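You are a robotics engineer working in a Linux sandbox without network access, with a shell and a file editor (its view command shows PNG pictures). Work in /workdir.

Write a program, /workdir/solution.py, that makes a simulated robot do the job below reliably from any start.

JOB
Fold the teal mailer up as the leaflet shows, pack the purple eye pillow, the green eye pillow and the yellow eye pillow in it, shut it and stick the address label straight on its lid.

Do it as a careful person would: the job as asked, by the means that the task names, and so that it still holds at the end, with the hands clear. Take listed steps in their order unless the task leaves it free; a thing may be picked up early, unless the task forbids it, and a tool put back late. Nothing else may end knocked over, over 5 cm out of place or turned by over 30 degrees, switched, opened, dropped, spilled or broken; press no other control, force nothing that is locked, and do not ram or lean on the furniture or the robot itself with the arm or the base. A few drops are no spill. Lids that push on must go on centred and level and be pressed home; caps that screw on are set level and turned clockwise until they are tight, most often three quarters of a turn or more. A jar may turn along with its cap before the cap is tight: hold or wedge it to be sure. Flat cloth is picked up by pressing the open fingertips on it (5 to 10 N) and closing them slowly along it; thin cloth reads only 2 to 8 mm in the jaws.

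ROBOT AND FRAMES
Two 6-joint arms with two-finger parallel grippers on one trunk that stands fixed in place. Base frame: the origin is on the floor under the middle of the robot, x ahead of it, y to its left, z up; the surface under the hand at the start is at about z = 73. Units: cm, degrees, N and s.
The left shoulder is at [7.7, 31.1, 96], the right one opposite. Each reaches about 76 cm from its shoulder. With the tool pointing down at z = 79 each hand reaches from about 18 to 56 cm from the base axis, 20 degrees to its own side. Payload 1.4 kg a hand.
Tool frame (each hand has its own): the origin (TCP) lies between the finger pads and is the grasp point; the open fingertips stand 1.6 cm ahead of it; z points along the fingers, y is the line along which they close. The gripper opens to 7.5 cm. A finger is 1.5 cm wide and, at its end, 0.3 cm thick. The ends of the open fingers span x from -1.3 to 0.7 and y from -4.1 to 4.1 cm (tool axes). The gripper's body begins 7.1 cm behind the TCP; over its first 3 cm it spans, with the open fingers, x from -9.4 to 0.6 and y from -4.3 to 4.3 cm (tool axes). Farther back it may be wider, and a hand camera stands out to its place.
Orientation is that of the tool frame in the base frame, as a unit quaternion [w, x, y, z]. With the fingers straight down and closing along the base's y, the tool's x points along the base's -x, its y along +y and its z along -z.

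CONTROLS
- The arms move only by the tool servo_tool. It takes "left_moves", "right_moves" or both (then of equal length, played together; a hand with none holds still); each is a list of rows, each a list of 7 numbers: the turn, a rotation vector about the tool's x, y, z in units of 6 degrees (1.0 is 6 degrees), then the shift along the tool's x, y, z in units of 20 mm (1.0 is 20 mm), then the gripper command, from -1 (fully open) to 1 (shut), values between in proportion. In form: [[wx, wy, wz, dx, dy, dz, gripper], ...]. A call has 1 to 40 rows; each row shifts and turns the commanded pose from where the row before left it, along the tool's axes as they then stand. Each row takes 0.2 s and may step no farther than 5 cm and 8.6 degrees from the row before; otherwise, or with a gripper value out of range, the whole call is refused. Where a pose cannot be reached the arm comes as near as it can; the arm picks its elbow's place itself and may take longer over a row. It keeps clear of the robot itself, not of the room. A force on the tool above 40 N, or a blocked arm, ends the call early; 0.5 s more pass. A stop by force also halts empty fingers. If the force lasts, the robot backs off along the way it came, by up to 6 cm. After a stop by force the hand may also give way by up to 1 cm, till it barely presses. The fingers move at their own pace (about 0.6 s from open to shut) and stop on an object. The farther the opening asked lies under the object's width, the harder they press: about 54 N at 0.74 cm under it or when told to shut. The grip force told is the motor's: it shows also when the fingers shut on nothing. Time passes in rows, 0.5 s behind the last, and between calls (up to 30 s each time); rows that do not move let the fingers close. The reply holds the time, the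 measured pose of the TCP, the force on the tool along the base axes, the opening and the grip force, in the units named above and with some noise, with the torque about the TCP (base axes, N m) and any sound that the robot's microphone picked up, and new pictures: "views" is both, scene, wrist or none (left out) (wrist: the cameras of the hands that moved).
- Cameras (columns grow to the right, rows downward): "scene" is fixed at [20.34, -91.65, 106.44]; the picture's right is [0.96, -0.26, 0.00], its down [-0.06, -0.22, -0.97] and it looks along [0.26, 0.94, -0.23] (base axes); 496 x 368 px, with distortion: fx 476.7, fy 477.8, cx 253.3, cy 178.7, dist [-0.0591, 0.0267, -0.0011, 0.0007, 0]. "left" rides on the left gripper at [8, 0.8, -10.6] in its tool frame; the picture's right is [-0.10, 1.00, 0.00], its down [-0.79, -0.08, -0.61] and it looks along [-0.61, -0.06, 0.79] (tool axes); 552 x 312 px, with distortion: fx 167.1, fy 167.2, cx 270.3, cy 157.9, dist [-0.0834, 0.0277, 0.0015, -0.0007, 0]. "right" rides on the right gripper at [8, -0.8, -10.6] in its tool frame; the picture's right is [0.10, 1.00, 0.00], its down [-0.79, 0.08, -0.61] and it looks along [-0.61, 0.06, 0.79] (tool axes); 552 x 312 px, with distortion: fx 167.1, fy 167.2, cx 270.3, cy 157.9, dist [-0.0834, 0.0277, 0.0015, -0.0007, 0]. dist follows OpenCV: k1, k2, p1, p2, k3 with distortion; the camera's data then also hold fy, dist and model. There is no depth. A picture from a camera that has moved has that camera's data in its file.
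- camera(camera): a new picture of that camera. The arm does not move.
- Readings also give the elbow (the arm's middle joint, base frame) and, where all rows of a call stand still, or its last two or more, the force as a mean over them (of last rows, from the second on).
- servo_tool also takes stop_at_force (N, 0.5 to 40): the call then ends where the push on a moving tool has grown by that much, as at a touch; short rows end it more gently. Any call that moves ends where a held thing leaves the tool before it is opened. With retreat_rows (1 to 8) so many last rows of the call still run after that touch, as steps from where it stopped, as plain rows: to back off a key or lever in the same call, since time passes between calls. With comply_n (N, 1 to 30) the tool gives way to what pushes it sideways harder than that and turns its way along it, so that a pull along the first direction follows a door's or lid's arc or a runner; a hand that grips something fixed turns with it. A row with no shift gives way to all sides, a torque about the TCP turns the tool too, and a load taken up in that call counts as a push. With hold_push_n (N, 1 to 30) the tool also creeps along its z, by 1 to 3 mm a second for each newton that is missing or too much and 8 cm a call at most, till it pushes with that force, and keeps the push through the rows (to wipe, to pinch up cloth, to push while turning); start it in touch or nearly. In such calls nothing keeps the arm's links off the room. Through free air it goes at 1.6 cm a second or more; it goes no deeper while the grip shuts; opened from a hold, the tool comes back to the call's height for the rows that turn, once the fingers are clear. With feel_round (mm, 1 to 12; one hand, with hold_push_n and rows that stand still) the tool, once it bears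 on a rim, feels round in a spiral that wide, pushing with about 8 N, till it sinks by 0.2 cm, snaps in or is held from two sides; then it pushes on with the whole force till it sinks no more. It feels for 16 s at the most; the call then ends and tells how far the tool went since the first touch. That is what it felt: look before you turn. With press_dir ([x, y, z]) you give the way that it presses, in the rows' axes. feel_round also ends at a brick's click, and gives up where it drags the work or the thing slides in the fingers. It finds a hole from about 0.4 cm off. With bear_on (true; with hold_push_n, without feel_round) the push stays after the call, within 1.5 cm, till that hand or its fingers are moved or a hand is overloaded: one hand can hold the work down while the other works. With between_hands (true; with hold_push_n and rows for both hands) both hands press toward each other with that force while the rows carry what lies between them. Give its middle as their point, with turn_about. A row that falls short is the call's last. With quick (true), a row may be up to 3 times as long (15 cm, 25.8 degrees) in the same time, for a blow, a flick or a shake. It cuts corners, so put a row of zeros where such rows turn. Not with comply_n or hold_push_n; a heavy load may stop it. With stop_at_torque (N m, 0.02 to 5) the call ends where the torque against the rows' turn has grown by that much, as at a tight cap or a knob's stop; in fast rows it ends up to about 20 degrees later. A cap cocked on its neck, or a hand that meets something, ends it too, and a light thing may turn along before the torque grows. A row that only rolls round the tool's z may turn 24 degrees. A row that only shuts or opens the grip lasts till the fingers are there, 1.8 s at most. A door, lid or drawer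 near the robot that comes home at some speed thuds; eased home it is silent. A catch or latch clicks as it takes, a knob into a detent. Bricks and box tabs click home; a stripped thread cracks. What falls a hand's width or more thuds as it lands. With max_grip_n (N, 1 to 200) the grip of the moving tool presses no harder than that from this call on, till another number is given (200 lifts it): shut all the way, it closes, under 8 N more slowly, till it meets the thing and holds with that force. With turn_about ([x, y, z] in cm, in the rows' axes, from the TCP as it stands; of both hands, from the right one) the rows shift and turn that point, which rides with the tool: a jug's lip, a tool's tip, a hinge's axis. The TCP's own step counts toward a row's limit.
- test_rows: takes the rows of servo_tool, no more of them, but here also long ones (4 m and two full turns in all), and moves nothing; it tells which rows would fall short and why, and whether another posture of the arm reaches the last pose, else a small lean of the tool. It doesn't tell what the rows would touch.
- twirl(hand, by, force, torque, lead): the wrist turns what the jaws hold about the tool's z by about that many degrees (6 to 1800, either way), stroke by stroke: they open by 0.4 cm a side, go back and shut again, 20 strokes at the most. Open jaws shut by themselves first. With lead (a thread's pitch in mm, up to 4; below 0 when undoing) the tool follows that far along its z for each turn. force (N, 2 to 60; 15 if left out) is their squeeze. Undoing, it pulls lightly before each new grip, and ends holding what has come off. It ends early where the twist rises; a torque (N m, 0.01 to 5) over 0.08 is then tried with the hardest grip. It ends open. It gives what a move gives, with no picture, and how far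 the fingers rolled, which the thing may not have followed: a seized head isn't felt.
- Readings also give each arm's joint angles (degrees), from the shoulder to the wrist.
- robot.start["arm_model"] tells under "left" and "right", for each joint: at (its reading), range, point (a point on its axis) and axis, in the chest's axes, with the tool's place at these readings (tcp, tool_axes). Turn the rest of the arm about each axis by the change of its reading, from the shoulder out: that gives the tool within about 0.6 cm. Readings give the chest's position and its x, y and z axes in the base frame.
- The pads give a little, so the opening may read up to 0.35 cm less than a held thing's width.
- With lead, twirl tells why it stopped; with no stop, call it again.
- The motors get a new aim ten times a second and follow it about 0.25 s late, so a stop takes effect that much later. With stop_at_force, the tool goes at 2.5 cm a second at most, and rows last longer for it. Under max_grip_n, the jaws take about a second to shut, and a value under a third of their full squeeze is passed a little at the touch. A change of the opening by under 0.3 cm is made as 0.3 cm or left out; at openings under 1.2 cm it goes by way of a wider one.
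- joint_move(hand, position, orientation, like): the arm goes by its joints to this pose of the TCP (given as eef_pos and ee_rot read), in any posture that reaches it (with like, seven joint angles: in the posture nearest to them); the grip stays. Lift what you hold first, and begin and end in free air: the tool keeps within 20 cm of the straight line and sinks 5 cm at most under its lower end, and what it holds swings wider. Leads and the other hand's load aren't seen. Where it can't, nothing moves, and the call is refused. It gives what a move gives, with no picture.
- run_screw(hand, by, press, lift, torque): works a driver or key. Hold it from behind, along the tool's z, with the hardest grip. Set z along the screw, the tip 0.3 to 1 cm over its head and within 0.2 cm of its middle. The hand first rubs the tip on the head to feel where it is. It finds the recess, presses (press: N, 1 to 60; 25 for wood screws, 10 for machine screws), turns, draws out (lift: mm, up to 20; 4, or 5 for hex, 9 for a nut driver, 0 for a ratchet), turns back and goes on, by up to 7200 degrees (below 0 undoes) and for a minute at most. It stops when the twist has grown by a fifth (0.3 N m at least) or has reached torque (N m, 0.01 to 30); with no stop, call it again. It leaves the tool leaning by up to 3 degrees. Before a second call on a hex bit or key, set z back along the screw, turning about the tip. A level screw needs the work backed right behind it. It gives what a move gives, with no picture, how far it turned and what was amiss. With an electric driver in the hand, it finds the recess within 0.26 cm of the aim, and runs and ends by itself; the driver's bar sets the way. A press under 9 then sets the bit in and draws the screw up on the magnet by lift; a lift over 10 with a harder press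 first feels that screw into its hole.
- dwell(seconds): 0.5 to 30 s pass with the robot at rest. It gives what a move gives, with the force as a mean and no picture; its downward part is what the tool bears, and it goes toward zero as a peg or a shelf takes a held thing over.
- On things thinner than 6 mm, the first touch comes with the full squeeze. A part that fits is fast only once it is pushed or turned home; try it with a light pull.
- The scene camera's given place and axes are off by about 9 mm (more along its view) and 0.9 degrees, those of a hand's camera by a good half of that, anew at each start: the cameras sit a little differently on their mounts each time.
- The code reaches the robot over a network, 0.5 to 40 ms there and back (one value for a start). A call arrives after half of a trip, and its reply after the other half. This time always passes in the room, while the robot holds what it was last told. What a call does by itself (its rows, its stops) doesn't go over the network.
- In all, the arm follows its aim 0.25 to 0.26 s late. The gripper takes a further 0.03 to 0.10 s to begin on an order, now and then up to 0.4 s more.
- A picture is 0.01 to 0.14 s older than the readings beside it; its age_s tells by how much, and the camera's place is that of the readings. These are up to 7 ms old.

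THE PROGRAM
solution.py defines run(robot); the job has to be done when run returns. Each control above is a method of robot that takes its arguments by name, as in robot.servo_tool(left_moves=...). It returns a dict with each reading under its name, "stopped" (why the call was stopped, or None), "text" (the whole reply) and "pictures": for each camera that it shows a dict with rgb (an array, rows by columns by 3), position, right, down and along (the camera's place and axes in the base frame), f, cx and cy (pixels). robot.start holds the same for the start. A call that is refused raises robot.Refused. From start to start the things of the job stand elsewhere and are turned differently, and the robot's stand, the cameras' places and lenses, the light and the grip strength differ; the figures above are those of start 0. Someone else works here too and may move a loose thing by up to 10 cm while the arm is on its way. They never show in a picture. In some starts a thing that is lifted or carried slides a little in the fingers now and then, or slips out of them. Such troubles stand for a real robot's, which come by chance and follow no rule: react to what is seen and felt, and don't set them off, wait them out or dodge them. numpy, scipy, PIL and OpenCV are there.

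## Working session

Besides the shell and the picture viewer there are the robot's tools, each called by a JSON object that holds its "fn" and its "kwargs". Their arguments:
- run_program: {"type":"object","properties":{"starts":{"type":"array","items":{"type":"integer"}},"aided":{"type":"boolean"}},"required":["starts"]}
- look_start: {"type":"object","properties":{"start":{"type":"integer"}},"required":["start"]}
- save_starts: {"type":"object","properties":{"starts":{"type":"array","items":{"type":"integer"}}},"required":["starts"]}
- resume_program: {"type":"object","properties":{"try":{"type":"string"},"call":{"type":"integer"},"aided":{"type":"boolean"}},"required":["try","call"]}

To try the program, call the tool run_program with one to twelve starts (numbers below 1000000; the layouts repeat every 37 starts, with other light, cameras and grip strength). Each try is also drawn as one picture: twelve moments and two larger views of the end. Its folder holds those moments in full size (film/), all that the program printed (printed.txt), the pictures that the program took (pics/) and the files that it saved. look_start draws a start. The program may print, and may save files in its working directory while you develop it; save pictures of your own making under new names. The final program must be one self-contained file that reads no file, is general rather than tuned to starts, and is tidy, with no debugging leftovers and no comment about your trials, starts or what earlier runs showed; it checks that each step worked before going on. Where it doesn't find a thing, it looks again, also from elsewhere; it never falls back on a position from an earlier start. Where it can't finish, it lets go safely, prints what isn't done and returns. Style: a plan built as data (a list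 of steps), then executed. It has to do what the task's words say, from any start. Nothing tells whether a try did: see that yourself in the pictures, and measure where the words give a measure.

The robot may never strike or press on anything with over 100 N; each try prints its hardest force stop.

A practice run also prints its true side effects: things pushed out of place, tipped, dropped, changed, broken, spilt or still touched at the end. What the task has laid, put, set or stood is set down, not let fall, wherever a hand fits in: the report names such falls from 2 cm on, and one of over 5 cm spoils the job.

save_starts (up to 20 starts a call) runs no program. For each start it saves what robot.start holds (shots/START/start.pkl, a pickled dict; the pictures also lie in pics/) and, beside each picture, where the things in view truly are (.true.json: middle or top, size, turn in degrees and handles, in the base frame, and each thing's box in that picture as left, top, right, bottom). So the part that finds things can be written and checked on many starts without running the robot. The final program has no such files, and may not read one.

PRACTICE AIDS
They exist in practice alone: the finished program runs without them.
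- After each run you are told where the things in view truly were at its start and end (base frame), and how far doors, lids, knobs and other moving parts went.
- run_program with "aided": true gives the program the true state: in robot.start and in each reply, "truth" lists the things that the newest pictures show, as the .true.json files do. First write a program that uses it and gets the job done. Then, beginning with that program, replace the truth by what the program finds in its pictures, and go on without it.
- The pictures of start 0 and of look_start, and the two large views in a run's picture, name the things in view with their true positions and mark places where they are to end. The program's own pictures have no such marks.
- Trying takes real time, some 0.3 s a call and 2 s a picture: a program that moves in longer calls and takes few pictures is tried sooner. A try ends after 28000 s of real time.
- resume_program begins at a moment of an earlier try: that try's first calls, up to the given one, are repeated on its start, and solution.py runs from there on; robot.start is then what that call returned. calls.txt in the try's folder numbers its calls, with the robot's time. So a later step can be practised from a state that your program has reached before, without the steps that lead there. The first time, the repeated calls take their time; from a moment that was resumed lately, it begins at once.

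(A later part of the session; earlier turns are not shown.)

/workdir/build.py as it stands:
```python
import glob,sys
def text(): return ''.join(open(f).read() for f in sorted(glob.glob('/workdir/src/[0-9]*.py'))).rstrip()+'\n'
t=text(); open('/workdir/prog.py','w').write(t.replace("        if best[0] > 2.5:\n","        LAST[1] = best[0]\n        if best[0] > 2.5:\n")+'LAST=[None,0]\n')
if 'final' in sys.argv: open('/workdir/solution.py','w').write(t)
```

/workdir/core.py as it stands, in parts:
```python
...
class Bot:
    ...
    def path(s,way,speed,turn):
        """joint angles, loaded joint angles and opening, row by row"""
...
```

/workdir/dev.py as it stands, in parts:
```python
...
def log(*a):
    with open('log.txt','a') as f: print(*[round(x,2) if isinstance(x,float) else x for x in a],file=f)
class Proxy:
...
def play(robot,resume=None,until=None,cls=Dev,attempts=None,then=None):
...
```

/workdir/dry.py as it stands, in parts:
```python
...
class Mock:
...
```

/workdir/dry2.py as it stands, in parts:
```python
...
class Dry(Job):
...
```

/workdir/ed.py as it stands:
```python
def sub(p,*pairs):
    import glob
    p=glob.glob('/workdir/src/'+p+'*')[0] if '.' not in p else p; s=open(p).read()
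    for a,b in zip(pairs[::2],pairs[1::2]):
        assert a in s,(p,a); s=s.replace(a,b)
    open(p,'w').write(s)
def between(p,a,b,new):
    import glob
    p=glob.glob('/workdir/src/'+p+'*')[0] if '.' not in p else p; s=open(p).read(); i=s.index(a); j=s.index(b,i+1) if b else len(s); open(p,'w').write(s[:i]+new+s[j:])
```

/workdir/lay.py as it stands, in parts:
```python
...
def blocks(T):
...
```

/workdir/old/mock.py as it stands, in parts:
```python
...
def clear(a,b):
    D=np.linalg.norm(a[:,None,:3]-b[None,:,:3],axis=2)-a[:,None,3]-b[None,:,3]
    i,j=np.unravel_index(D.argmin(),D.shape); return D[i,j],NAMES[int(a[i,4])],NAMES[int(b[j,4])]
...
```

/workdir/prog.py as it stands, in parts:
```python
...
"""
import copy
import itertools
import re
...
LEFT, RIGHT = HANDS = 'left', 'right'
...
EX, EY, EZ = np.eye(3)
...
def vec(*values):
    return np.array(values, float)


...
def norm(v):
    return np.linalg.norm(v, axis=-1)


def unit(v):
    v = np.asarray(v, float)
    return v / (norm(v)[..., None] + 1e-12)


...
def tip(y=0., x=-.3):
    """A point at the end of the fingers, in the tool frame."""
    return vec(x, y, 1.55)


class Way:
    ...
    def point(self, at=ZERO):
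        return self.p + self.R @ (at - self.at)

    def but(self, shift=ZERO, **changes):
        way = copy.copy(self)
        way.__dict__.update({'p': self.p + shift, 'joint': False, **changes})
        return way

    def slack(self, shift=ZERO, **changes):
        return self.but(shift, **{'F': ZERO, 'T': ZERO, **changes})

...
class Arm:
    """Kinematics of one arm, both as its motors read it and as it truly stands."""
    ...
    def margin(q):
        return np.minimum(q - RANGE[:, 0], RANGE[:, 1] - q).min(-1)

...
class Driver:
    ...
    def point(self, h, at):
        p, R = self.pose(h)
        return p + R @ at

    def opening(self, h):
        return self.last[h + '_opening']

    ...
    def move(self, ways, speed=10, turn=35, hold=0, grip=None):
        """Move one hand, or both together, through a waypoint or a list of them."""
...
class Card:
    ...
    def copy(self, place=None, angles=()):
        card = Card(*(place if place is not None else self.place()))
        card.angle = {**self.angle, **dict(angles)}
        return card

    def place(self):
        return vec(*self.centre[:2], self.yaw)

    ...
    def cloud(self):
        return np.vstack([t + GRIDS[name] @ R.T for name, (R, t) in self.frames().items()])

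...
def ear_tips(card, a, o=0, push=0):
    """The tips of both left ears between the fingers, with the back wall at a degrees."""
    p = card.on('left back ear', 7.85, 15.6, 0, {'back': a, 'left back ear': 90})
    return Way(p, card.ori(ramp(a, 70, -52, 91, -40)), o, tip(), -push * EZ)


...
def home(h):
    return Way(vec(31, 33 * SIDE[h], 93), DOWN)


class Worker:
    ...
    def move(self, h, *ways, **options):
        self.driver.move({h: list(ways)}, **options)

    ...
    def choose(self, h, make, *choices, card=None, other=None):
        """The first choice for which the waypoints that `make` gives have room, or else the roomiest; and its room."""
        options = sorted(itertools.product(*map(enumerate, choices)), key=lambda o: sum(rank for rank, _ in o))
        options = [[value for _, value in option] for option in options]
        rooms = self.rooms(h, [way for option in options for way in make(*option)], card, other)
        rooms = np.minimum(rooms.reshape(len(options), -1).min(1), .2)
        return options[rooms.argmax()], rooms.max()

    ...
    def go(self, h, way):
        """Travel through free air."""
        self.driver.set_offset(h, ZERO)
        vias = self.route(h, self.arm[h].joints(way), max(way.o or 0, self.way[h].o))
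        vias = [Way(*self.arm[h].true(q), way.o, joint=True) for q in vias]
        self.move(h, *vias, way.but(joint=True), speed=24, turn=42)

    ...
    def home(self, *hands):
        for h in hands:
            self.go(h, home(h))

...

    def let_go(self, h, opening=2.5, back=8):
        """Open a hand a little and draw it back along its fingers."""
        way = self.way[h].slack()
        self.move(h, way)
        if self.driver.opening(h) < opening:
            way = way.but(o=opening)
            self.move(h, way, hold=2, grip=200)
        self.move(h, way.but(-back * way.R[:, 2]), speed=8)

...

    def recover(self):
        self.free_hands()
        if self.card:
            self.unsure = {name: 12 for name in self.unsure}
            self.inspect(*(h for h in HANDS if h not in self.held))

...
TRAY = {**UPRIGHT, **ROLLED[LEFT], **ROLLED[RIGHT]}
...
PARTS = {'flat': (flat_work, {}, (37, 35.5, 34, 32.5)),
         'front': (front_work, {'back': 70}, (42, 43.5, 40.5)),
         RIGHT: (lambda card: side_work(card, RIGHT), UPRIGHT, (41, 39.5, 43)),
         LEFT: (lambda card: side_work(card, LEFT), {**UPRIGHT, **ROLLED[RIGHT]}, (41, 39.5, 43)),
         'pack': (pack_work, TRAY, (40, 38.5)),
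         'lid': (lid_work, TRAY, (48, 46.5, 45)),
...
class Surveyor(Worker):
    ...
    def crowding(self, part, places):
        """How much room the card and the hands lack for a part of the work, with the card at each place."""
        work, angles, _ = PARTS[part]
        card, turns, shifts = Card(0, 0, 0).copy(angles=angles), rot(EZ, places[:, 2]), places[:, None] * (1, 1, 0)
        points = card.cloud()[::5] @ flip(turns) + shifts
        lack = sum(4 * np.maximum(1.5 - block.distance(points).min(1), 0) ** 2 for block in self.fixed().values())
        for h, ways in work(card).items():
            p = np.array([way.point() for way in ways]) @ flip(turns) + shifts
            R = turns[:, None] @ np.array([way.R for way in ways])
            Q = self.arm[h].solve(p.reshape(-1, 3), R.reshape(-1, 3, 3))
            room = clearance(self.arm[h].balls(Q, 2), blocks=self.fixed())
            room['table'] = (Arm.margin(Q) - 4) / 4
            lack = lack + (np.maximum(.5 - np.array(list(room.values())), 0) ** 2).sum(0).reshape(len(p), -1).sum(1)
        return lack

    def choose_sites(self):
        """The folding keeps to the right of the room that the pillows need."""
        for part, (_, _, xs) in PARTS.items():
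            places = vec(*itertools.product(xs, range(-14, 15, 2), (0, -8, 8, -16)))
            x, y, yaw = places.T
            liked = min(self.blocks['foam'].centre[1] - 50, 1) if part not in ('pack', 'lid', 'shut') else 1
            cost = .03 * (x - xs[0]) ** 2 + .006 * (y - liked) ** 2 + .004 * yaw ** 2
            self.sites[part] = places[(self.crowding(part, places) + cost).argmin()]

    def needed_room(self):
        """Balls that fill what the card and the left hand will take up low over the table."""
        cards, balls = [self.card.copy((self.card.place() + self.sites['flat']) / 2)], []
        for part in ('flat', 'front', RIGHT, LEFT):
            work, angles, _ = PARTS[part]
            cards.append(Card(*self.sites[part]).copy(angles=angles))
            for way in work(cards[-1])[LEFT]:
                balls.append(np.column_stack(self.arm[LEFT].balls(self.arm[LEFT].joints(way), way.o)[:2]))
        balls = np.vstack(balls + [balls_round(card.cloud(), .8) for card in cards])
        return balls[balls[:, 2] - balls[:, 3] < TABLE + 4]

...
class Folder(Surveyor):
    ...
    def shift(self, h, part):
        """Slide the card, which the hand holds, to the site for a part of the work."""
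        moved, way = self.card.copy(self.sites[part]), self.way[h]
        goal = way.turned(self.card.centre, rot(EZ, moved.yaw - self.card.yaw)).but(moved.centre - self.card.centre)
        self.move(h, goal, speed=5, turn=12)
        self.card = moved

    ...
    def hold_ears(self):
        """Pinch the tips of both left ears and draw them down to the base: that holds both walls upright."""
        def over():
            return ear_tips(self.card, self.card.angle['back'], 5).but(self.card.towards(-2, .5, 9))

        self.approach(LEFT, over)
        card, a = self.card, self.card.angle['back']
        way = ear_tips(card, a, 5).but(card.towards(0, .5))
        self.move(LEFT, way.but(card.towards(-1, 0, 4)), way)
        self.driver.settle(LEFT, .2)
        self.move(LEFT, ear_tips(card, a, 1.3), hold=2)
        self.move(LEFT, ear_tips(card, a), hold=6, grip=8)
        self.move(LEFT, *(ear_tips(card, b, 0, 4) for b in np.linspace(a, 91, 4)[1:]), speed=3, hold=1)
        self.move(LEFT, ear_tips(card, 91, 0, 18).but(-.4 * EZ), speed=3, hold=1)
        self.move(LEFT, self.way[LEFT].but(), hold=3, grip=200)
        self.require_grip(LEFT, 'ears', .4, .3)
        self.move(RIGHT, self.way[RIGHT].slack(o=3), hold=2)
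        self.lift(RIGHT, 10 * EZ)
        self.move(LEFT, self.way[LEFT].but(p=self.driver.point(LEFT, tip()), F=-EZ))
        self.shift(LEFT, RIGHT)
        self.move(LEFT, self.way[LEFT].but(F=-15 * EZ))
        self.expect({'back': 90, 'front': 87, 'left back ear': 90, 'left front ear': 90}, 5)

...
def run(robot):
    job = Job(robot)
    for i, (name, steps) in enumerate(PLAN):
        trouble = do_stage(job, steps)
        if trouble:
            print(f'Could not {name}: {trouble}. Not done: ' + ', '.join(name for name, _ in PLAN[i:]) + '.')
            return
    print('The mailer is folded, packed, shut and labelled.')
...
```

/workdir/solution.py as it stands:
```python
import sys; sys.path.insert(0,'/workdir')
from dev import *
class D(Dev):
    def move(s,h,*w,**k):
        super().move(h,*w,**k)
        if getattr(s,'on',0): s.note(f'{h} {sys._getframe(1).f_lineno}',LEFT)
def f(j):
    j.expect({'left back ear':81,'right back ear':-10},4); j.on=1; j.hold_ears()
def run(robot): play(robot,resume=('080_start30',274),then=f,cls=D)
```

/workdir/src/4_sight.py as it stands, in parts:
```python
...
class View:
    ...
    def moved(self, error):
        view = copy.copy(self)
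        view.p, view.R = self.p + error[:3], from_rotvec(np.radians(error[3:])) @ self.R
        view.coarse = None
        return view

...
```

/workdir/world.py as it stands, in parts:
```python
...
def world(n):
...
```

```bash
cd /workdir; python3 - <<'E'
from ed import *
sub('8b','''        self.move(LEFT, self.way[LEFT].but(p=self.driver.point(LEFT, tip()), F=-EZ))
        self.shift(LEFT, RIGHT)
        self.move(LEFT, self.way[LEFT].but(F=-15 * EZ))
''','''        self.move(LEFT, ear_tips(card, 91).but(.1 * EZ))
        self.shift(LEFT, RIGHT)
        self.move(LEFT, self.way[LEFT].but(-.3 * EZ, F=-13 * EZ))
''','''        moved, way = self.card.copy(self.sites[part]), self.way[h]
''','''        moved, way = self.card.copy(self.sites[part]), self.way[h]
        if (np.abs(moved.place() - self.card.place()) < (1.5, 1.5, 4)).all():
            return
''')
between('8a','    def choose_sites','    def needed_room','''    def choose_sites(self):
        """The folding keeps to the right of the room that the pillows need."""
        last = None
        for part, (_, _, xs) in PARTS.items():
            places = vec(*itertools.product(xs, range(-14, 15, 2), (0, -8, 8, -16)))
            x, y, yaw = places.T
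            liked = min(self.blocks['foam'].centre[1] - 50, 1) if part not in ('pack', 'lid', 'shut') else 1
            cost = .03 * (x - xs[0]) ** 2 + .006 * (y - liked) ** 2 + .004 * yaw ** 2
            cost += .3 * (places != last).any(1) + (0 if last is None else .004 * (yaw - last[2]) ** 2)
            last = self.sites[part] = places[(self.crowding(part, places) + cost).argmin()]

''')
sub('8a',"'front': (front_work, {'back': 70}, (42, 43.5, 40.5))","'front': (front_work, {'back': 70}, (41, 42.5, 39.5))","(41, 39.5, 43)","(41, 39.5, 42.5)","'pack': (pack_work, TRAY, (40, 38.5))","'pack': (pack_work, TRAY, (39.5, 41, 38))",
"room['table'] = (Arm.margin(Q) - 4) / 4","room['table'] = np.minimum(Arm.margin(Q) - 4, (Q[:, 2] - 40) / 2) / 4")
between('7b','    def let_go','    def recover','''    def let_go(self, h):
        """Open a hand a little and draw it back along its fingers, or upwards if there is no room for that."""
        way = self.way[h].slack()
        self.move(h, way)
        if self.driver.opening(h) < 2.5:
            way = way.but(o=2.5)
            self.move(h, way, hold=2, grip=200)
        (up, back), _ = self.choose(h, lambda up, back: [way.but(back * unit(up * EZ - way.R[:, 2]))],
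                                    (0, 1, 4), (8, 5))
        self.move(h, way.but(back * unit(up * EZ - way.R[:, 2])), speed=8)

    def free_hands(self):
        """Take the hands off the card, however they hold it."""
        for h in sorted(HANDS, key=lambda h: norm(self.way[h].F)):
            near = cKDTree(self.card.cloud()).query(self.driver.point(h, tip()))[0] < 5 if self.card else False
            if near and h not in self.held:
                self.let_go(h)

    def give_up(self):
        """Let go of everything and take the hands away, as far as that can be done."""
        self.held.clear()
        for action in (self.free_hands, *(lambda h=h: self.go(h, home(h).but(o=3)) for h in HANDS)):
            with contextlib.suppress(Trouble, self.driver.robot.Refused):
                action()

''')
sub('1_',"import copy\n","import contextlib\nimport copy\n")
sub('9_',"        if trouble:\n","        if trouble:\n            job.give_up()\n")
E
python3 build.py; cat > t1.py <<'E'
from dry2 import *
for n in range(37):
    s=Dry(Proxy(Mock(n))); s.card,s.blocks=world(n); s.choose_sites()
    print(n,round(s.blocks['foam'].centre[1]),' '.join('%g,%g,%g'%tuple(v) for v in s.sites.values()),'|',' '.join('%.1f'%s.crowding(k,v[None])[0] for k,v in s.sites.items()))
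E
(cd /tmp/mock; PYTHONPATH=/workdir python3 /workdir/t1.py | awk 'NR%3==1||NR==24||NR==27||NR==18||NR==21||NR==9')
```

```text
Traceback (most recent call last):
  File "/workdir/t1.py", line 1, in <module>
    from dry2 import *
  File "/workdir/dry2.py", line 2, in <module>
    import dev; from dev import *; from dry import Mock; from world import world
    ^^^^^^^^^^
  File "/workdir/dev.py", line 4, in <module>
    import prog
  File "/workdir/prog.py", line 11, in <module>
    import cv2
ModuleNotFoundError: No module named 'cv2'
```

```bash
cd /workdir; sed -i '1a os.chdir("/tmp/mock")' t1.py; python3 t1.py | awk 'NR%3==1||NR==24||NR==27||NR==18||NR==21||NR==9'
```

```text
0 42 37,-2,0 41,-8,0 39.5,-4,0 39.5,-4,0 39.5,-4,0 48,0,0 45,2,8 | 0.1 0.0 0.0 0.0 0.0 0.0 0.0
3 42 34,-6,8 41,-8,0 39.5,0,0 41,-8,0 39.5,0,0 48,0,0 45,2,8 | 0.0 0.0 0.0 0.0 0.0 0.0 0.0
6 47 37,-2,0 41,-4,0 41,0,0 41,0,0 41,0,0 46.5,0,0 45,2,8 | 0.0 0.0 0.0 0.0 0.0 0.1 0.0
8 52 32.5,0,8 41,2,0 41,12,0 41,0,0 41,0,0 48,0,0 45,2,8 | 4.2 0.0 0.0 0.0 0.0 0.4 0.0
9 47 37,-2,0 41,-4,0 41,-4,0 41,-4,0 41,-4,0 48,0,0 45,2,8 | 0.0 0.0 0.0 0.0 0.0 0.0 0.0
12 42 37,-2,0 41,-8,0 41,-8,0 41,-8,0 39.5,0,0 48,0,0 45,2,8 | 0.0 0.0 0.0 0.0 0.0 0.0 0.0
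15 46 37,-2,0 41,-4,0 39.5,-4,-8 39.5,-4,-8 39.5,-4,-8 46.5,0,0 45,2,8 | 0.0 0.0 0.0 0.0 0.0 0.1 0.0
17 36 32.5,-8,8 41,-6,0 39.5,0,-8 41,-14,0 39.5,0,0 48,0,0 45,2,8 | 4.8 0.0 0.2 0.0 0.0 0.0 0.0
18 52 37,0,0 41,0,0 39.5,4,0 39.5,4,0 39.5,4,0 48,0,0 45,2,8 | 0.0 0.0 0.0 0.0 0.0 0.2 0.0
20 52 32.5,0,8 39.5,4,0 39.5,10,-8 41,0,0 41,0,0 48,0,0 45,2,8 | 4.2 0.0 0.0 0.0 0.0 0.0 0.0
21 52 37,0,0 41,0,0 39.5,6,0 39.5,6,0 39.5,6,0 48,0,0 45,2,8 | 0.0 0.0 0.0 0.0 0.0 0.3 0.0
23 37 37,-2,0 41,-14,0 41,-10,0 41,-10,0 39.5,0,0 48,0,0 45,2,8 | 0.0 0.0 0.0 0.0 0.0 0.0 0.0
24 47 37,-2,0 41,-4,0 41,0,0 41,0,0 41,0,0 46.5,0,0 45,2,8 | 0.0 0.0 0.0 0.0 0.0 0.0 0.0
26 37 34,-6,8 41,-14,0 41,-10,0 41,-10,0 39.5,0,0 48,0,0 45,2,8 | 0.0 0.0 0.0 0.0 0.0 0.0 0.0
27 58 32.5,0,8 41,0,0 41,4,0 41,4,0 41,4,0 46.5,-2,0 45,2,8 | 3.4 0.0 0.0 0.0 0.0 0.0 0.0
30 52 37,0,0 41,0,0 41,10,0 41,0,0 41,0,0 48,0,0 45,2,8 | 0.3 0.0 0.0 0.0 0.0 0.2 0.0
33 56 37,0,0 41,0,0 39.5,6,0 39.5,6,0 39.5,6,0 46.5,-2,0 45,2,8 | 0.1 0.0 0.0 0.0 0.0 0.2 0.0
36 47 32.5,0,8 41,-4,0 39.5,0,0 39.5,0,0 39.5,0,0 48,0,0 45,2,8 | 1.0 0.0 0.0 0.0 0.0 0.0 0.0
```

```bash
cd /workdir; cat > P.py <<'E'
import sys; sys.path.insert(0,'/workdir')
from dev import *
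def run(robot): play(robot,attempts=2)
E
cp P.py solution.py; cat > S.sh <<'E'
# S.sh run : one line per start + troubles
for d in /workdir/runs/$1_start*; do echo "== ${d##*_}"; grep -E "^\[|TROUBLE|STOP|GAVE|Error|!!|force\[|short" $d/log.txt | awk '/^\[/{last=$0; if($0~/END/)print; next} {if(last!=""){print last; last=""} print}' | sed 's/  */ /g; s/ (the readings.*//; s/the force on the tool passed its limit at//; s/stopped in //' | cut -c1-${W:-130}; done
E
```

```text
(no output)
```

{"fn": "run_program", "kwargs": {"starts": [30,5,27,12,33,2], "aided": true}}

```text
start 30: the program ran to its end; ended at 330 s after 210 calls; force stops 2, the hardest at 40 N; side effects: order box front is still touched; picture: runs/089_start30/film.png
truly, at the start (base frame, cm): teal mailer middle [36.7, -0.6, 73.1], turned -88.0 degrees; eye pillow middle [27.8, 32.5, 73.9], turned 168.0 degrees; teal mailer inside top [37.1, -0.6, 73.3], turned -88.0 degrees; eye pillow middle [40.8, 34.3, 73.9], turned -74.0 degrees; eye pillow middle [60.6, 27.5, 73.9], turned 162.0 degrees; address label middle [46.6, -32.0, 80.5], turned -115.0 degrees; foam insert middle [36.7, 53.5, 75.3], turned -89.0 degrees; teal mailer front wall middle [26.8, -1.0, 73.1], turned to 0.0 degrees (shut 90.0, open 0.0); teal mailer right front ear middle [27.5, -14.5, 73.1], turned to -0.0 degrees (shut 90.0, open 0.0); gift tray middle [36.7, 72.0, 75.1], turned -90.0 degrees; teal mailer right outer wall middle [37.3, -14.7, 73.1], turned to 0.0 degrees (shut 90.0, open 0.0); teal mailer left front ear middle [26.3, 12.4, 73.1], turned to -0.0 degrees (shut 90.0, open 0.0); teal mailer right wall top middle [37.4, -18.3, 73.1], turned to 0.0 degrees (shut 90.0, open 0.0);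 teal mailer left outer wall middle [36.1, 13.5, 73.1], turned to 0.0 degrees (shut 90.0, open 0.0); teal mailer back wall middle [46.6, -0.2, 73.1], turned to -0.0 degrees (shut 90.0, open 0.0); teal mailer right inner wall middle [37.6, -21.8, 73.1], turned to 0.0 degrees (shut 90.0, open 0.0)
truly, at the end (base frame, cm): teal mailer middle [40.8, -1.3, 73.2], turned -92.0 degrees; eye pillow middle [27.8, 32.5, 73.9], turned 168.0 degrees; teal mailer inside top [41.2, -1.3, 73.3], turned -92.0 degrees; eye pillow middle [37.7, 44.3, 73.9], turned -91.0 degrees; eye pillow middle [62.0, 26.0, 73.9], turned 170.0 degrees; address label middle [46.6, -32.0, 80.5], turned -115.0 degrees; teal mailer right front ear middle [31.7, -14.4, 75.6], turned to 0.8 degrees (shut 90.0, open 0.0); teal mailer front wall middle [32.1, -0.9, 75.7], turned to 50.3 degrees (shut 90.0, open 0.0); teal mailer right outer wall middle [40.3, -15.4, 73.2], turned to 0.5 degrees (shut 90.0, open 0.0); teal mailer right wall top middle [40.1, -18.9, 73.2], turned to 0.4 degrees (shut 90.0, open 0.0); teal mailer left front ear middle [33.5, 12.4, 76.2], turned to 18.3 degrees (shut 90.0, open 0.0); teal mailer right inner wall middle [40.0, -22.1, 74.8], turned to 28.6 degrees (shut 90.0, open 0.0); teal mailer left inner wall middle [41.7, 19.9, 73.2], turned to -0.1 degrees (shut 90.0, open 0.0); teal mailer right back ear middle [48.2, -15.0, 76.0], turned to -8.3 degrees (shut 90.0, open 0.0); teal mailer left wall top middle [41.6, 16.4, 73.2], turned to -0.0 degrees (shut 90.0, open 0.0); teal mailer back wall middle [48.4, -1.6, 76.3], turned to 74.2 degrees (shut 90.0, open 0.0)
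truly, parts that move: teal mailer front wall turns from 90 (shut) to 0 (open) degrees: 0 at the start, 0 to 85.6 on the way, 50.3 at the end; teal mailer right front ear turns from 90 (shut) to 0 (open) degrees: -0 at the start, -0 to 2.8 on the way, 0.8 at the end; teal mailer right outer wall turns from 90 (shut) to 0 (open) degrees: 0 at the start, -0.1 to 3.3 on the way, 0.5 at the end; teal mailer left front ear turns from 90 (shut) to 0 (open) degrees: -0 at the start, -0 to 39 on the way, 18.3 at the end; teal mailer right wall top turns from 90 (shut) to 0 (open) degrees: 0 at the start, -2.5 to 5.1 on the way, 0.4 at the end; teal mailer left outer wall turns from 90 (shut) to 0 (open) degrees: 0 at the start, 0 to 0.5 on the way, 0.2 at the end; teal mailer back wall turns from 90 (shut) to 0 (open) degrees: -0 at the start, -0.2 to 149 on the way, 74.2 at the end; teal mailer right inner wall turns from 90 (shut) to 0 (open) degrees: 0 at the start, 0 to 57.5 on the way, 28.6 at the end
gave up: fold the right side

start 5: the program ran to its end; ended at 388 s after 243 calls; force stops 1, the hardest at 40 N; side effects: order box is still touched; order box front is still touched; picture: runs/089_start5/film.png
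truly, at the start (base frame, cm): teal mailer middle [35.6, 0.4, 73.1], turned -100.0 degrees; eye pillow middle [29.8, 38.3, 73.9], turned -24.0 degrees; teal mailer inside top [36.0, 0.3, 73.3], turned -100.0 degrees; eye pillow middle [43.6, 35.6, 73.9], turned -1.0 degrees; eye pillow middle [60.0, 21.2, 73.9], turned -94.0 degrees; address label middle [53.7, -32.0, 80.5], turned -79.0 degrees; teal mailer left front ear middle [28.3, 15.3, 73.1], turned to -0.0 degrees (shut 90.0, open 0.0); teal mailer left inner wall middle [39.3, 21.3, 73.1], turned to 0.0 degrees (shut 90.0, open 0.0); teal mailer left wall top middle [38.7, 17.8, 73.1], turned to 0.0 degrees (shut 90.0, open 0.0); teal mailer left outer wall middle [38.0, 14.3, 73.1], turned to 0.0 degrees (shut 90.0, open 0.0); teal mailer right front ear middle [23.6, -11.2, 73.1], turned to -0.0 degrees (shut 90.0, open 0.0); teal mailer front wall middle [25.9, 2.1, 73.1], turned to 0.0 degrees (shut 90.0, open 0.0); teal mailer right outer wall middle [33.2, -13.5, 73.1], turned to 0.0 degrees (shut 90.0, open 0.0); teal mailer right wall top middle [32.5, -17.1, 73.1], turned to 0.0 degrees (shut 90.0, open 0.0); teal mailer right inner wall middle [31.9, -20.5, 73.1], turned to 0.0 degrees (shut 90.0, open 0.0); teal mailer left back ear middle [47.6, 12.0, 73.1], turned to 0.0 degrees (shut 90.0, open 0.0)
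truly, at the end (base frame, cm): teal mailer middle [39.3, -1.5, 73.1], turned -92.0 degrees; eye pillow middle [29.8, 38.3, 73.9], turned -24.0 degrees; teal mailer inside top [39.7, -1.6, 73.3], turned -92.0 degrees; eye pillow middle [40.5, 40.6, 73.9], turned 1.0 degrees; eye pillow middle [49.5, 39.9, 73.9], turned -180.0 degrees; address label middle [53.7, -32.0, 80.5], turned -79.0 degrees; teal mailer right front ear middle [32.0, -14.8, 76.3], turned to 0.7 degrees (shut 90.0, open 0.0); teal mailer front wall middle [32.4, -1.3, 76.4], turned to 85.7 degrees (shut 90.0, open 0.0); teal mailer right outer wall middle [38.8, -15.6, 73.2], turned to 0.4 degrees (shut 90.0, open 0.0); teal mailer left front ear middle [35.7, 9.2, 76.5], turned to 88.3 degrees (shut 90.0, open 0.0); teal mailer right wall top middle [38.7, -19.2, 73.2], turned to 0.5 degrees (shut 90.0, open 0.0); teal mailer left back ear middle [44.8, 9.1, 77.2], turned to 82.9 degrees (shut 90.0, open 0.0); teal mailer left outer wall middle [39.8, 12.5, 73.2], turned to 0.1 degrees (shut 90.0, open 0.0); teal mailer right inner wall middle [38.6, -22.3, 74.8], turned to 28.6 degrees (shut 90.0, open 0.0); teal mailer left lid wing middle [50.9, 10.2, 85.5], turned to 9.8 degrees (shut 90.0, open 0.0); teal mailer left wall top middle [39.9, 16.1, 73.2], turned to -0.1 degrees (shut 90.0, open 0.0)
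truly, parts that move: teal mailer left front ear turns from 90 (shut) to 0 (open) degrees: -0 at the start, -0 to 168 on the way, 88.3 at the end; teal mailer left inner wall turns from 90 (shut) to 0 (open) degrees: 0 at the start, -0.3 to 0 on the way, -0.2 at the end; teal mailer left wall top turns from 90 (shut) to 0 (open) degrees: 0 at the start, -0.2 to 0 on the way, -0.1 at the end; teal mailer left outer wall turns from 90 (shut) to 0 (open) degrees: 0 at the start, 0 to 0.4 on the way, 0.1 at the end; teal mailer right front ear turns from 90 (shut) to 0 (open) degrees: -0 at the start, -0 to 3.1 on the way, 0.7 at the end; teal mailer front wall turns from 90 (shut) to 0 (open) degrees: 0 at the start, 0 to 87.4 on the way, 85.7 at the end; teal mailer right outer wall turns from 90 (shut) to 0 (open) degrees: 0 at the start, -0.1 to 3.4 on the way, 0.4 at the end; teal mailer right wall top turns from 90 (shut) to 0 (open) degrees: 0 at the start, -2.4 to 5.7 on the way, 0.5 at the end
gave up: fold the right side

start 27: the program ran to its end; ended at 486 s after 318 calls; force stops 1, the hardest at 40 N; side effects: order box is still touched; order box left front ear is still touched; order box left back ear is still touched; order box right roll is still touched; order box right inner is still touched; order box left side is still touched; picture: runs/089_start27/film.png
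truly, at the start (base frame, cm): teal mailer middle [32.0, 13.1, 73.1], turned -92.0 degrees; eye pillow middle [29.2, 44.8, 73.9], turned -113.0 degrees; teal mailer inside top [32.4, 13.1, 73.3], turned -92.0 degrees; eye pillow middle [58.1, 33.1, 73.9], turned -156.0 degrees; eye pillow middle [45.4, 41.1, 73.9], turned -178.0 degrees; address label middle [58.6, -29.9, 80.5], turned -68.0 degrees; teal mailer right outer wall middle [31.4, -1.0, 73.1], turned to 0.0 degrees (shut 90.0, open 0.0); teal mailer right wall top middle [31.3, -4.6, 73.1], turned to 0.0 degrees (shut 90.0, open 0.0); teal mailer left inner wall middle [32.8, 34.3, 73.1], turned to 0.0 degrees (shut 90.0, open 0.0); teal mailer right front ear middle [21.7, 0.0, 73.1], turned to -0.0 degrees (shut 90.0, open 0.0); teal mailer right inner wall middle [31.2, -8.1, 73.1], turned to 0.0 degrees (shut 90.0, open 0.0); teal mailer left wall top middle [32.7, 30.8, 73.1], turned to 0.0 degrees (shut 90.0, open 0.0); teal mailer left outer wall middle [32.5, 27.2, 73.1], turned to 0.0 degrees (shut 90.0, open 0.0); teal mailer left front ear middle [22.7, 27.0, 73.1], turned to -0.0 degrees (shut 90.0, open 0.0); teal mailer right back ear middle [41.2, -0.7, 73.1], turned to 0.0 degrees (shut 90.0, open 0.0); teal mailer front wall middle [22.1, 13.5, 73.1], turned to 0.0 degrees (shut 90.0, open 0.0)
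truly, at the end (base frame, cm): teal mailer middle [41.9, 4.4, 73.1], turned -86.0 degrees; eye pillow middle [29.2, 44.8, 73.9], turned -113.0 degrees; eye pillow middle [58.1, 33.1, 73.9], turned -156.0 degrees; eye pillow middle [45.4, 41.1, 73.9], turned -178.0 degrees; address label middle [58.6, -29.9, 80.5], turned -68.0 degrees; teal mailer right inner wall middle [42.6, -4.0, 81.7], turned to 67.9 degrees (shut 90.0, open 0.0); teal mailer right wall top middle [42.8, -6.9, 80.0], turned to 0.5 degrees (shut 90.0, open 0.0); teal mailer left outer wall middle [40.8, 18.5, 73.2], turned to 0.0 degrees (shut 90.0, open 0.0); teal mailer left back ear middle [44.6, 15.3, 76.2], turned to 87.5 degrees (shut 90.0, open 0.0); teal mailer left front ear middle [37.2, 14.8, 76.5], turned to 86.8 degrees (shut 90.0, open 0.0); teal mailer right outer wall middle [42.8, -6.6, 76.4], turned to 85.8 degrees (shut 90.0, open 0.0); teal mailer right back ear middle [46.3, -5.8, 76.2], turned to 89.5 degrees (shut 90.0, open 0.0); teal mailer right front ear middle [38.8, -6.4, 76.5], turned to 89.0 degrees (shut 90.0, open 0.0); teal mailer left wall top middle [40.5, 22.1, 73.2], turned to 0.0 degrees (shut 90.0, open 0.0); teal mailer right lid wing middle [49.4, -7.1, 86.3], turned to -3.2 degrees (shut 90.0, open 0.0); teal mailer left inner wall middle [40.3, 25.6, 73.2], turned to -0.1 degrees (shut 90.0, open 0.0)
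truly, parts that move: teal mailer right outer wall turns from 90 (shut) to 0 (open) degrees: 0 at the start, -0.3 to 89.9 on the way, 85.8 at the end; teal mailer right wall top turns from 90 (shut) to 0 (open) degrees: 0 at the start, -10.5 to 7.5 on the way, 0.5 at the end; teal mailer left inner wall turns from 90 (shut) to 0 (open) degrees: 0 at the start, -0.3 to 0 on the way, -0.1 at the end; teal mailer right front ear turns from 90 (shut) to 0 (open) degrees: -0 at the start, -0 to 167 on the way, 89 at the end; teal mailer right inner wall turns from 90 (shut) to 0 (open) degrees: 0 at the start, 0 to 68.9 on the way, 67.9 at the end; teal mailer left wall top turns from 90 (shut) to 0 (open) degrees: 0 at the start, -0.2 to 0 on the way, 0 at the end; teal mailer left outer wall turns from 90 (shut) to 0 (open) degrees: 0 at the start, 0 to 0.7 on the way, 0 at the end; teal mailer left front ear turns from 90 (shut) to 0 (open) degrees: -0 at the start, -0 to 162.3 on the way, 86.8 at the end
gave up: fold the right side

start 12: the program ran to its end; ended at 400 s after 252 calls; force stops 0; side effects: order box is still touched; order box front is still touched; picture: runs/089_start12/film.png
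truly, at the start (base frame, cm): teal mailer middle [37.3, -7.7, 73.1], turned -95.0 degrees; eye pillow middle [31.9, 19.7, 73.9], turned 146.0 degrees; teal mailer inside top [37.7, -7.7, 73.3], turned -95.0 degrees; eye pillow middle [49.9, 23.0, 73.9], turned 165.0 degrees; eye pillow middle [64.7, 17.8, 73.9], turned 169.0 degrees; address label middle [57.9, -41.7, 80.5], turned -95.0 degrees; teal mailer left inner wall middle [39.2, 13.4, 73.1], turned to 0.0 degrees (shut 90.0, open 0.0); teal mailer front wall middle [27.5, -6.8, 73.1], turned to 0.0 degrees (shut 90.0, open 0.0); teal mailer left wall top middle [38.9, 9.9, 73.1], turned to 0.0 degrees (shut 90.0, open 0.0); teal mailer left outer wall middle [38.6, 6.3, 73.1], turned to 0.0 degrees (shut 90.0, open 0.0); teal mailer right front ear middle [26.4, -20.3, 73.1], turned to -0.0 degrees (shut 90.0, open 0.0); teal mailer right outer wall middle [36.1, -21.8, 73.1], turned to 0.0 degrees (shut 90.0, open 0.0); teal mailer left front ear middle [28.8, 6.6, 73.1], turned to -0.0 degrees (shut 90.0, open 0.0); teal mailer right wall top middle [35.8, -25.3, 73.1], turned to 0.0 degrees (shut 90.0, open 0.0); teal mailer left back ear middle [48.3, 4.9, 73.1], turned to 0.0 degrees (shut 90.0, open 0.0); teal mailer back wall middle [47.2, -8.6, 73.1], turned to -0.0 degrees (shut 90.0, open 0.0)
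truly, at the end (base frame, cm): teal mailer middle [40.5, -14.1, 73.2], turned -89.0 degrees; eye pillow middle [35.8, 28.1, 73.9], turned 0.0 degrees; teal mailer inside top [40.9, -14.0, 73.3], turned -89.0 degrees; eye pillow middle [45.2, 28.0, 73.9], turned -1.0 degrees; eye pillow middle [64.7, 17.8, 73.9], turned 169.0 degrees; address label middle [57.9, -41.7, 80.5], turned -95.0 degrees; teal mailer right front ear middle [34.0, -27.7, 76.3], turned to 0.7 degrees (shut 90.0, open 0.0); teal mailer front wall middle [33.7, -14.2, 76.4], turned to 87.0 degrees (shut 90.0, open 0.0); teal mailer left front ear middle [36.4, -3.7, 76.5], turned to 90.0 degrees (shut 90.0, open 0.0); teal mailer right outer wall middle [40.8, -28.1, 73.2], turned to 0.5 degrees (shut 90.0, open 0.0); teal mailer left back ear middle [44.9, -3.1, 77.0], turned to 82.6 degrees (shut 90.0, open 0.0); teal mailer right wall top middle [40.9, -31.7, 73.2], turned to 0.6 degrees (shut 90.0, open 0.0); teal mailer left lid wing middle [49.9, -1.8, 86.0], turned to 9.8 degrees (shut 90.0, open 0.0); teal mailer left outer wall middle [40.2, 0.0, 73.2], turned to 0.1 degrees (shut 90.0, open 0.0); teal mailer right inner wall middle [41.0, -34.8, 74.8], turned to 29.7 degrees (shut 90.0, open 0.0); teal mailer lid middle [50.6, -13.8, 85.7], turned to 2.0 degrees (shut 90.0, open 0.0)
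truly, parts that move: teal mailer left inner wall turns from 90 (shut) to 0 (open) degrees: 0 at the start, -0.3 to 0 on the way, -0.1 at the end; teal mailer front wall turns from 90 (shut) to 0 (open) degrees: 0 at the start, 0 to 89.2 on the way, 87 at the end; teal mailer left wall top turns from 90 (shut) to 0 (open) degrees: 0 at the start, -0.1 to 0 on the way, -0 at the end; teal mailer left outer wall turns from 90 (shut) to 0 (open) degrees: 0 at the start, 0 to 0.4 on the way, 0.1 at the end; teal mailer right front ear turns from 90 (shut) to 0 (open) degrees: -0 at the start, -0 to 3.2 on the way, 0.7 at the end; teal mailer right outer wall turns from 90 (shut) to 0 (open) degrees: 0 at the start, -0.2 to 3.8 on the way, 0.5 at the end; teal mailer left front ear turns from 90 (shut) to 0 (open) degrees: -0 at the start, -0 to 163.7 on the way, 90 at the end; teal mailer right wall top turns from 90 (shut) to 0 (open) degrees: 0 at the start, -3.3 to 2.6 on the way, 0.6 at the end
gave up: fold the right side

start 33: the program ran to its end; ended at 346 s after 228 calls; force stops 1, the hardest at 40 N; side effects: order box is still touched; order box front is still touched; picture: runs/089_start33/film.png
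truly, at the start (base frame, cm): teal mailer middle [36.3, 3.8, 73.1], turned -73.0 degrees; eye pillow middle [31.7, 41.1, 73.9], turned 156.0 degrees; teal mailer inside top [36.7, 4.0, 73.3], turned -73.0 degrees; eye pillow middle [44.2, 46.1, 73.9], turned 35.0 degrees; eye pillow middle [64.2, 37.3, 73.9], turned -163.0 degrees; address label middle [56.3, -27.4, 80.5], turned -70.0 degrees; teal mailer front wall middle [26.9, 0.9, 73.1], turned to 0.0 degrees (shut 90.0, open 0.0); teal mailer left inner wall middle [30.0, 24.1, 73.1], turned to 0.0 degrees (shut 90.0, open 0.0); teal mailer left wall top middle [31.1, 20.7, 73.1], turned to 0.0 degrees (shut 90.0, open 0.0); teal mailer right front ear middle [31.0, -11.9, 73.1], turned to -0.0 degrees (shut 90.0, open 0.0); teal mailer left outer wall middle [32.1, 17.3, 73.1], turned to 0.0 degrees (shut 90.0, open 0.0); teal mailer left back ear middle [41.6, 19.6, 73.1], turned to 0.0 degrees (shut 90.0, open 0.0); teal mailer right outer wall middle [40.5, -9.6, 73.1], turned to 0.0 degrees (shut 90.0, open 0.0); teal mailer left front ear middle [23.0, 13.8, 73.1], turned to -0.0 degrees (shut 90.0, open 0.0); teal mailer right wall top middle [41.5, -13.1, 73.1], turned to 0.0 degrees (shut 90.0, open 0.0); teal mailer right inner wall middle [42.6, -16.4, 73.1], turned to 0.0 degrees (shut 90.0, open 0.0)
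truly, at the end (base frame, cm): teal mailer middle [38.2, -1.7, 73.1], turned -92.0 degrees; eye pillow middle [31.7, 41.1, 73.9], turned 156.0 degrees; teal mailer inside top [38.6, -1.7, 73.3], turned -92.0 degrees; eye pillow middle [44.2, 46.1, 73.9], turned 35.0 degrees; eye pillow middle [64.2, 37.3, 73.9], turned -163.0 degrees; address label middle [56.3, -27.4, 80.5], turned -70.0 degrees; teal mailer right front ear middle [31.0, -15.0, 76.3], turned to 0.6 degrees (shut 90.0, open 0.0); teal mailer front wall middle [31.4, -1.5, 76.4], turned to 86.9 degrees (shut 90.0, open 0.0); teal mailer right outer wall middle [37.8, -15.8, 73.2], turned to 0.5 degrees (shut 90.0, open 0.0); teal mailer left front ear middle [34.7, 9.0, 76.4], turned to 88.3 degrees (shut 90.0, open 0.0); teal mailer right wall top middle [37.7, -19.4, 73.2], turned to 0.3 degrees (shut 90.0, open 0.0); teal mailer left back ear middle [43.6, 8.9, 77.2], turned to 84.9 degrees (shut 90.0, open 0.0); teal mailer left outer wall middle [38.6, 12.4, 73.2], turned to 0.1 degrees (shut 90.0, open 0.0); teal mailer right inner wall middle [37.6, -22.5, 74.8], turned to 28.2 degrees (shut 90.0, open 0.0); teal mailer left lid wing middle [50.0, 10.0, 85.4], turned to 10.4 degrees (shut 90.0, open 0.0); teal mailer left wall top middle [38.7, 16.0, 73.2], turned to -0.0 degrees (shut 90.0, open 0.0)
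truly, parts that move: teal mailer front wall turns from 90 (shut) to 0 (open) degrees: 0 at the start, 0 to 87.6 on the way, 86.9 at the end; teal mailer left inner wall turns from 90 (shut) to 0 (open) degrees: 0 at the start, -0.3 to 0 on the way, -0.1 at the end; teal mailer left wall top turns from 90 (shut) to 0 (open) degrees: 0 at the start, -0.3 to 0 on the way, -0 at the end; teal mailer right front ear turns from 90 (shut) to 0 (open) degrees: -0 at the start, -0 to 3 on the way, 0.6 at the end; teal mailer left outer wall turns from 90 (shut) to 0 (open) degrees: 0 at the start, 0 to 0.5 on the way, 0.1 at the end; teal mailer left back ear turns from 90 (shut) to 0 (open) degrees: 0 at the start, -29.9 to 162.2 on the way, 84.9 at the end; teal mailer right outer wall turns from 90 (shut) to 0 (open) degrees: 0 at the start, -0.1 to 3.6 on the way, 0.5 at the end; teal mailer left front ear turns from 90 (shut) to 0 (open) degrees: -0 at the start, -0 to 167.9 on the way, 88.3 at the end
gave up: fold the right side

start 2: the program ran to its end; ended at 433 s after 284 calls; force stops 1, the hardest at 40 N; side effects: order box is still touched; order box front is still touched; picture: runs/089_start2/film.png
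truly, at the start (base frame, cm): teal mailer middle [34.6, -10.1, 73.1], turned -76.0 degrees; eye pillow middle [30.8, 35.8, 73.9], turned -149.0 degrees; teal mailer inside top [35.0, -10.0, 73.3], turned -76.0 degrees; eye pillow middle [41.0, 22.0, 73.9], turned -178.0 degrees; eye pillow middle [56.3, 19.4, 73.9], turned 133.0 degrees; address label middle [54.6, -34.3, 80.5], turned -83.0 degrees; teal mailer front wall middle [25.0, -12.5, 73.1], turned to 0.0 degrees (shut 90.0, open 0.0); teal mailer back wall middle [44.2, -7.6, 73.1], turned to -0.0 degrees (shut 90.0, open 0.0); teal mailer left outer wall middle [31.2, 3.6, 73.1], turned to 0.0 degrees (shut 90.0, open 0.0); teal mailer left front ear middle [21.8, 0.6, 73.1], turned to -0.0 degrees (shut 90.0, open 0.0); teal mailer left inner wall middle [29.4, 10.5, 73.1], turned to 0.0 degrees (shut 90.0, open 0.0); teal mailer right outer wall middle [38.1, -23.7, 73.1], turned to 0.0 degrees (shut 90.0, open 0.0); teal mailer right front ear middle [28.5, -25.5, 73.1], turned to -0.0 degrees (shut 90.0, open 0.0); teal mailer left wall top middle [30.3, 7.1, 73.1], turned to 0.0 degrees (shut 90.0, open 0.0); teal mailer left back ear middle [40.8, 5.4, 73.1], turned to 0.0 degrees (shut 90.0, open 0.0); teal mailer right wall top middle [39.0, -27.2, 73.1], turned to 0.0 degrees (shut 90.0, open 0.0)
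truly, at the end (base frame, cm): teal mailer middle [38.8, -1.6, 73.2], turned -98.0 degrees; eye pillow middle [30.8, 35.8, 73.9], turned -149.0 degrees; teal mailer inside top [39.2, -1.7, 73.3], turned -98.0 degrees; eye pillow middle [41.5, 38.0, 73.9], turned -180.0 degrees; eye pillow middle [50.7, 38.5, 73.9], turned 0.0 degrees; address label middle [54.6, -34.3, 80.5], turned -83.0 degrees; teal mailer right front ear middle [30.2, -14.1, 76.3], turned to 0.7 degrees (shut 90.0, open 0.0); teal mailer front wall middle [32.0, -0.7, 76.4], turned to 87.1 degrees (shut 90.0, open 0.0); teal mailer left front ear middle [36.5, 9.5, 76.4], turned to 86.5 degrees (shut 90.0, open 0.0); teal mailer right outer wall middle [36.8, -15.6, 73.2], turned to 0.2 degrees (shut 90.0, open 0.0); teal mailer right wall top middle [36.3, -19.2, 73.2], turned to 0.5 degrees (shut 90.0, open 0.0); teal mailer left back ear middle [45.5, 8.5, 77.2], turned to 80.8 degrees (shut 90.0, open 0.0); teal mailer left outer wall middle [40.7, 12.3, 73.2], turned to 0.0 degrees (shut 90.0, open 0.0); teal mailer right inner wall middle [35.9, -22.2, 74.9], turned to 31.7 degrees (shut 90.0, open 0.0); teal mailer left lid wing middle [52.0, 8.7, 85.3], turned to 11.3 degrees (shut 90.0, open 0.0); teal mailer left wall top middle [41.2, 15.9, 73.2], turned to 0.0 degrees (shut 90.0, open 0.0)
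truly, parts that move: teal mailer front wall turns from 90 (shut) to 0 (open) degrees: 0 at the start, 0 to 88.1 on the way, 87.1 at the end; teal mailer back wall turns from 90 (shut) to 0 (open) degrees: -0 at the start, -0.1 to 149.8 on the way, 65.1 at the end; teal mailer left outer wall turns from 90 (shut) to 0 (open) degrees: 0 at the start, 0 to 0.1 on the way, 0 at the end; teal mailer left front ear turns from 90 (shut) to 0 (open) degrees: -0 at the start, -0 to 164.9 on the way, 86.5 at the end; teal mailer left inner wall turns from 90 (shut) to 0 (open) degrees: 0 at the start, 0 to 0 on the way, 0 at the end; teal mailer right outer wall turns from 90 (shut) to 0 (open) degrees: 0 at the start, -0.1 to 2.5 on the way, 0.2 at the end; teal mailer right front ear turns from 90 (shut) to 0 (open) degrees: -0 at the start, -0 to 2.1 on the way, 0.7 at the end; teal mailer left wall top turns from 90 (shut) to 0 (open) degrees: 0 at the start, 0 to 0 on the way, 0 at the end
gave up: fold the right side
```

```bash
cd /workdir; sh S.sh 089
```

```text
== start12
[217] t=359 7.2 fold_ear left front
 TROUBLE the left front ear panel stands at -1 degrees []
[242] t=391 7.2 fold_ear left front
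 TROUBLE the left front ear panel stands at -2 degrees []
GAVE UP 419 s real
== start2
[241] t=373 7.0 clamp_front
 STOP row 5 (right hand): the force on the tool passed its limit of 13
 TROUBLE row 5 (right hand):  40 N
[274] t=424 7.2 fold_ear left front
 TROUBLE the left front ear panel stands at 20 degrees []
GAVE UP 446 s real
== start27
[236] t=372 7.4 hold_ears
 STOP row 4 (left hand): the force on the tool passed its limit a of 5
 TROUBLE row 4 (left hand):  40 N
[314] t=484 7.8 latch_side right
 TROUBLE the right hand does not hold the side wall [5.94]
GAVE UP 551 s real
== start30
[180] t=292 7.0 clamp_front
 STOP row 5 (right hand): the force on the tool passed its limit of 13
 TROUBLE row 5 (right hand):  40 N
[199] t=319 7.0 clamp_front
 STOP row 5 (right hand): the force on the tool passed its limit of 13
 TROUBLE row 5 (right hand):  40 N
GAVE UP 331 s real
== start33
[185] t=294 7.0 clamp_front
 STOP row 4 (right hand): the force on the tool passed its limit of 13
 TROUBLE row 4 (right hand):  40 N
[218] t=336 7.2 fold_ear left front
 TROUBLE the left front ear panel stands at 9 degrees []
GAVE UP 364 s real
== start5
[200] t=328 7.0 clamp_front
 STOP row 6 (right hand): the force on the tool passed its limit of 13
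 TROUBLE row 6 (right hand):  40 N
[233] t=378 7.2 fold_ear left front
 TROUBLE the left front ear panel stands at -1 degrees []
GAVE UP 387 s real
```

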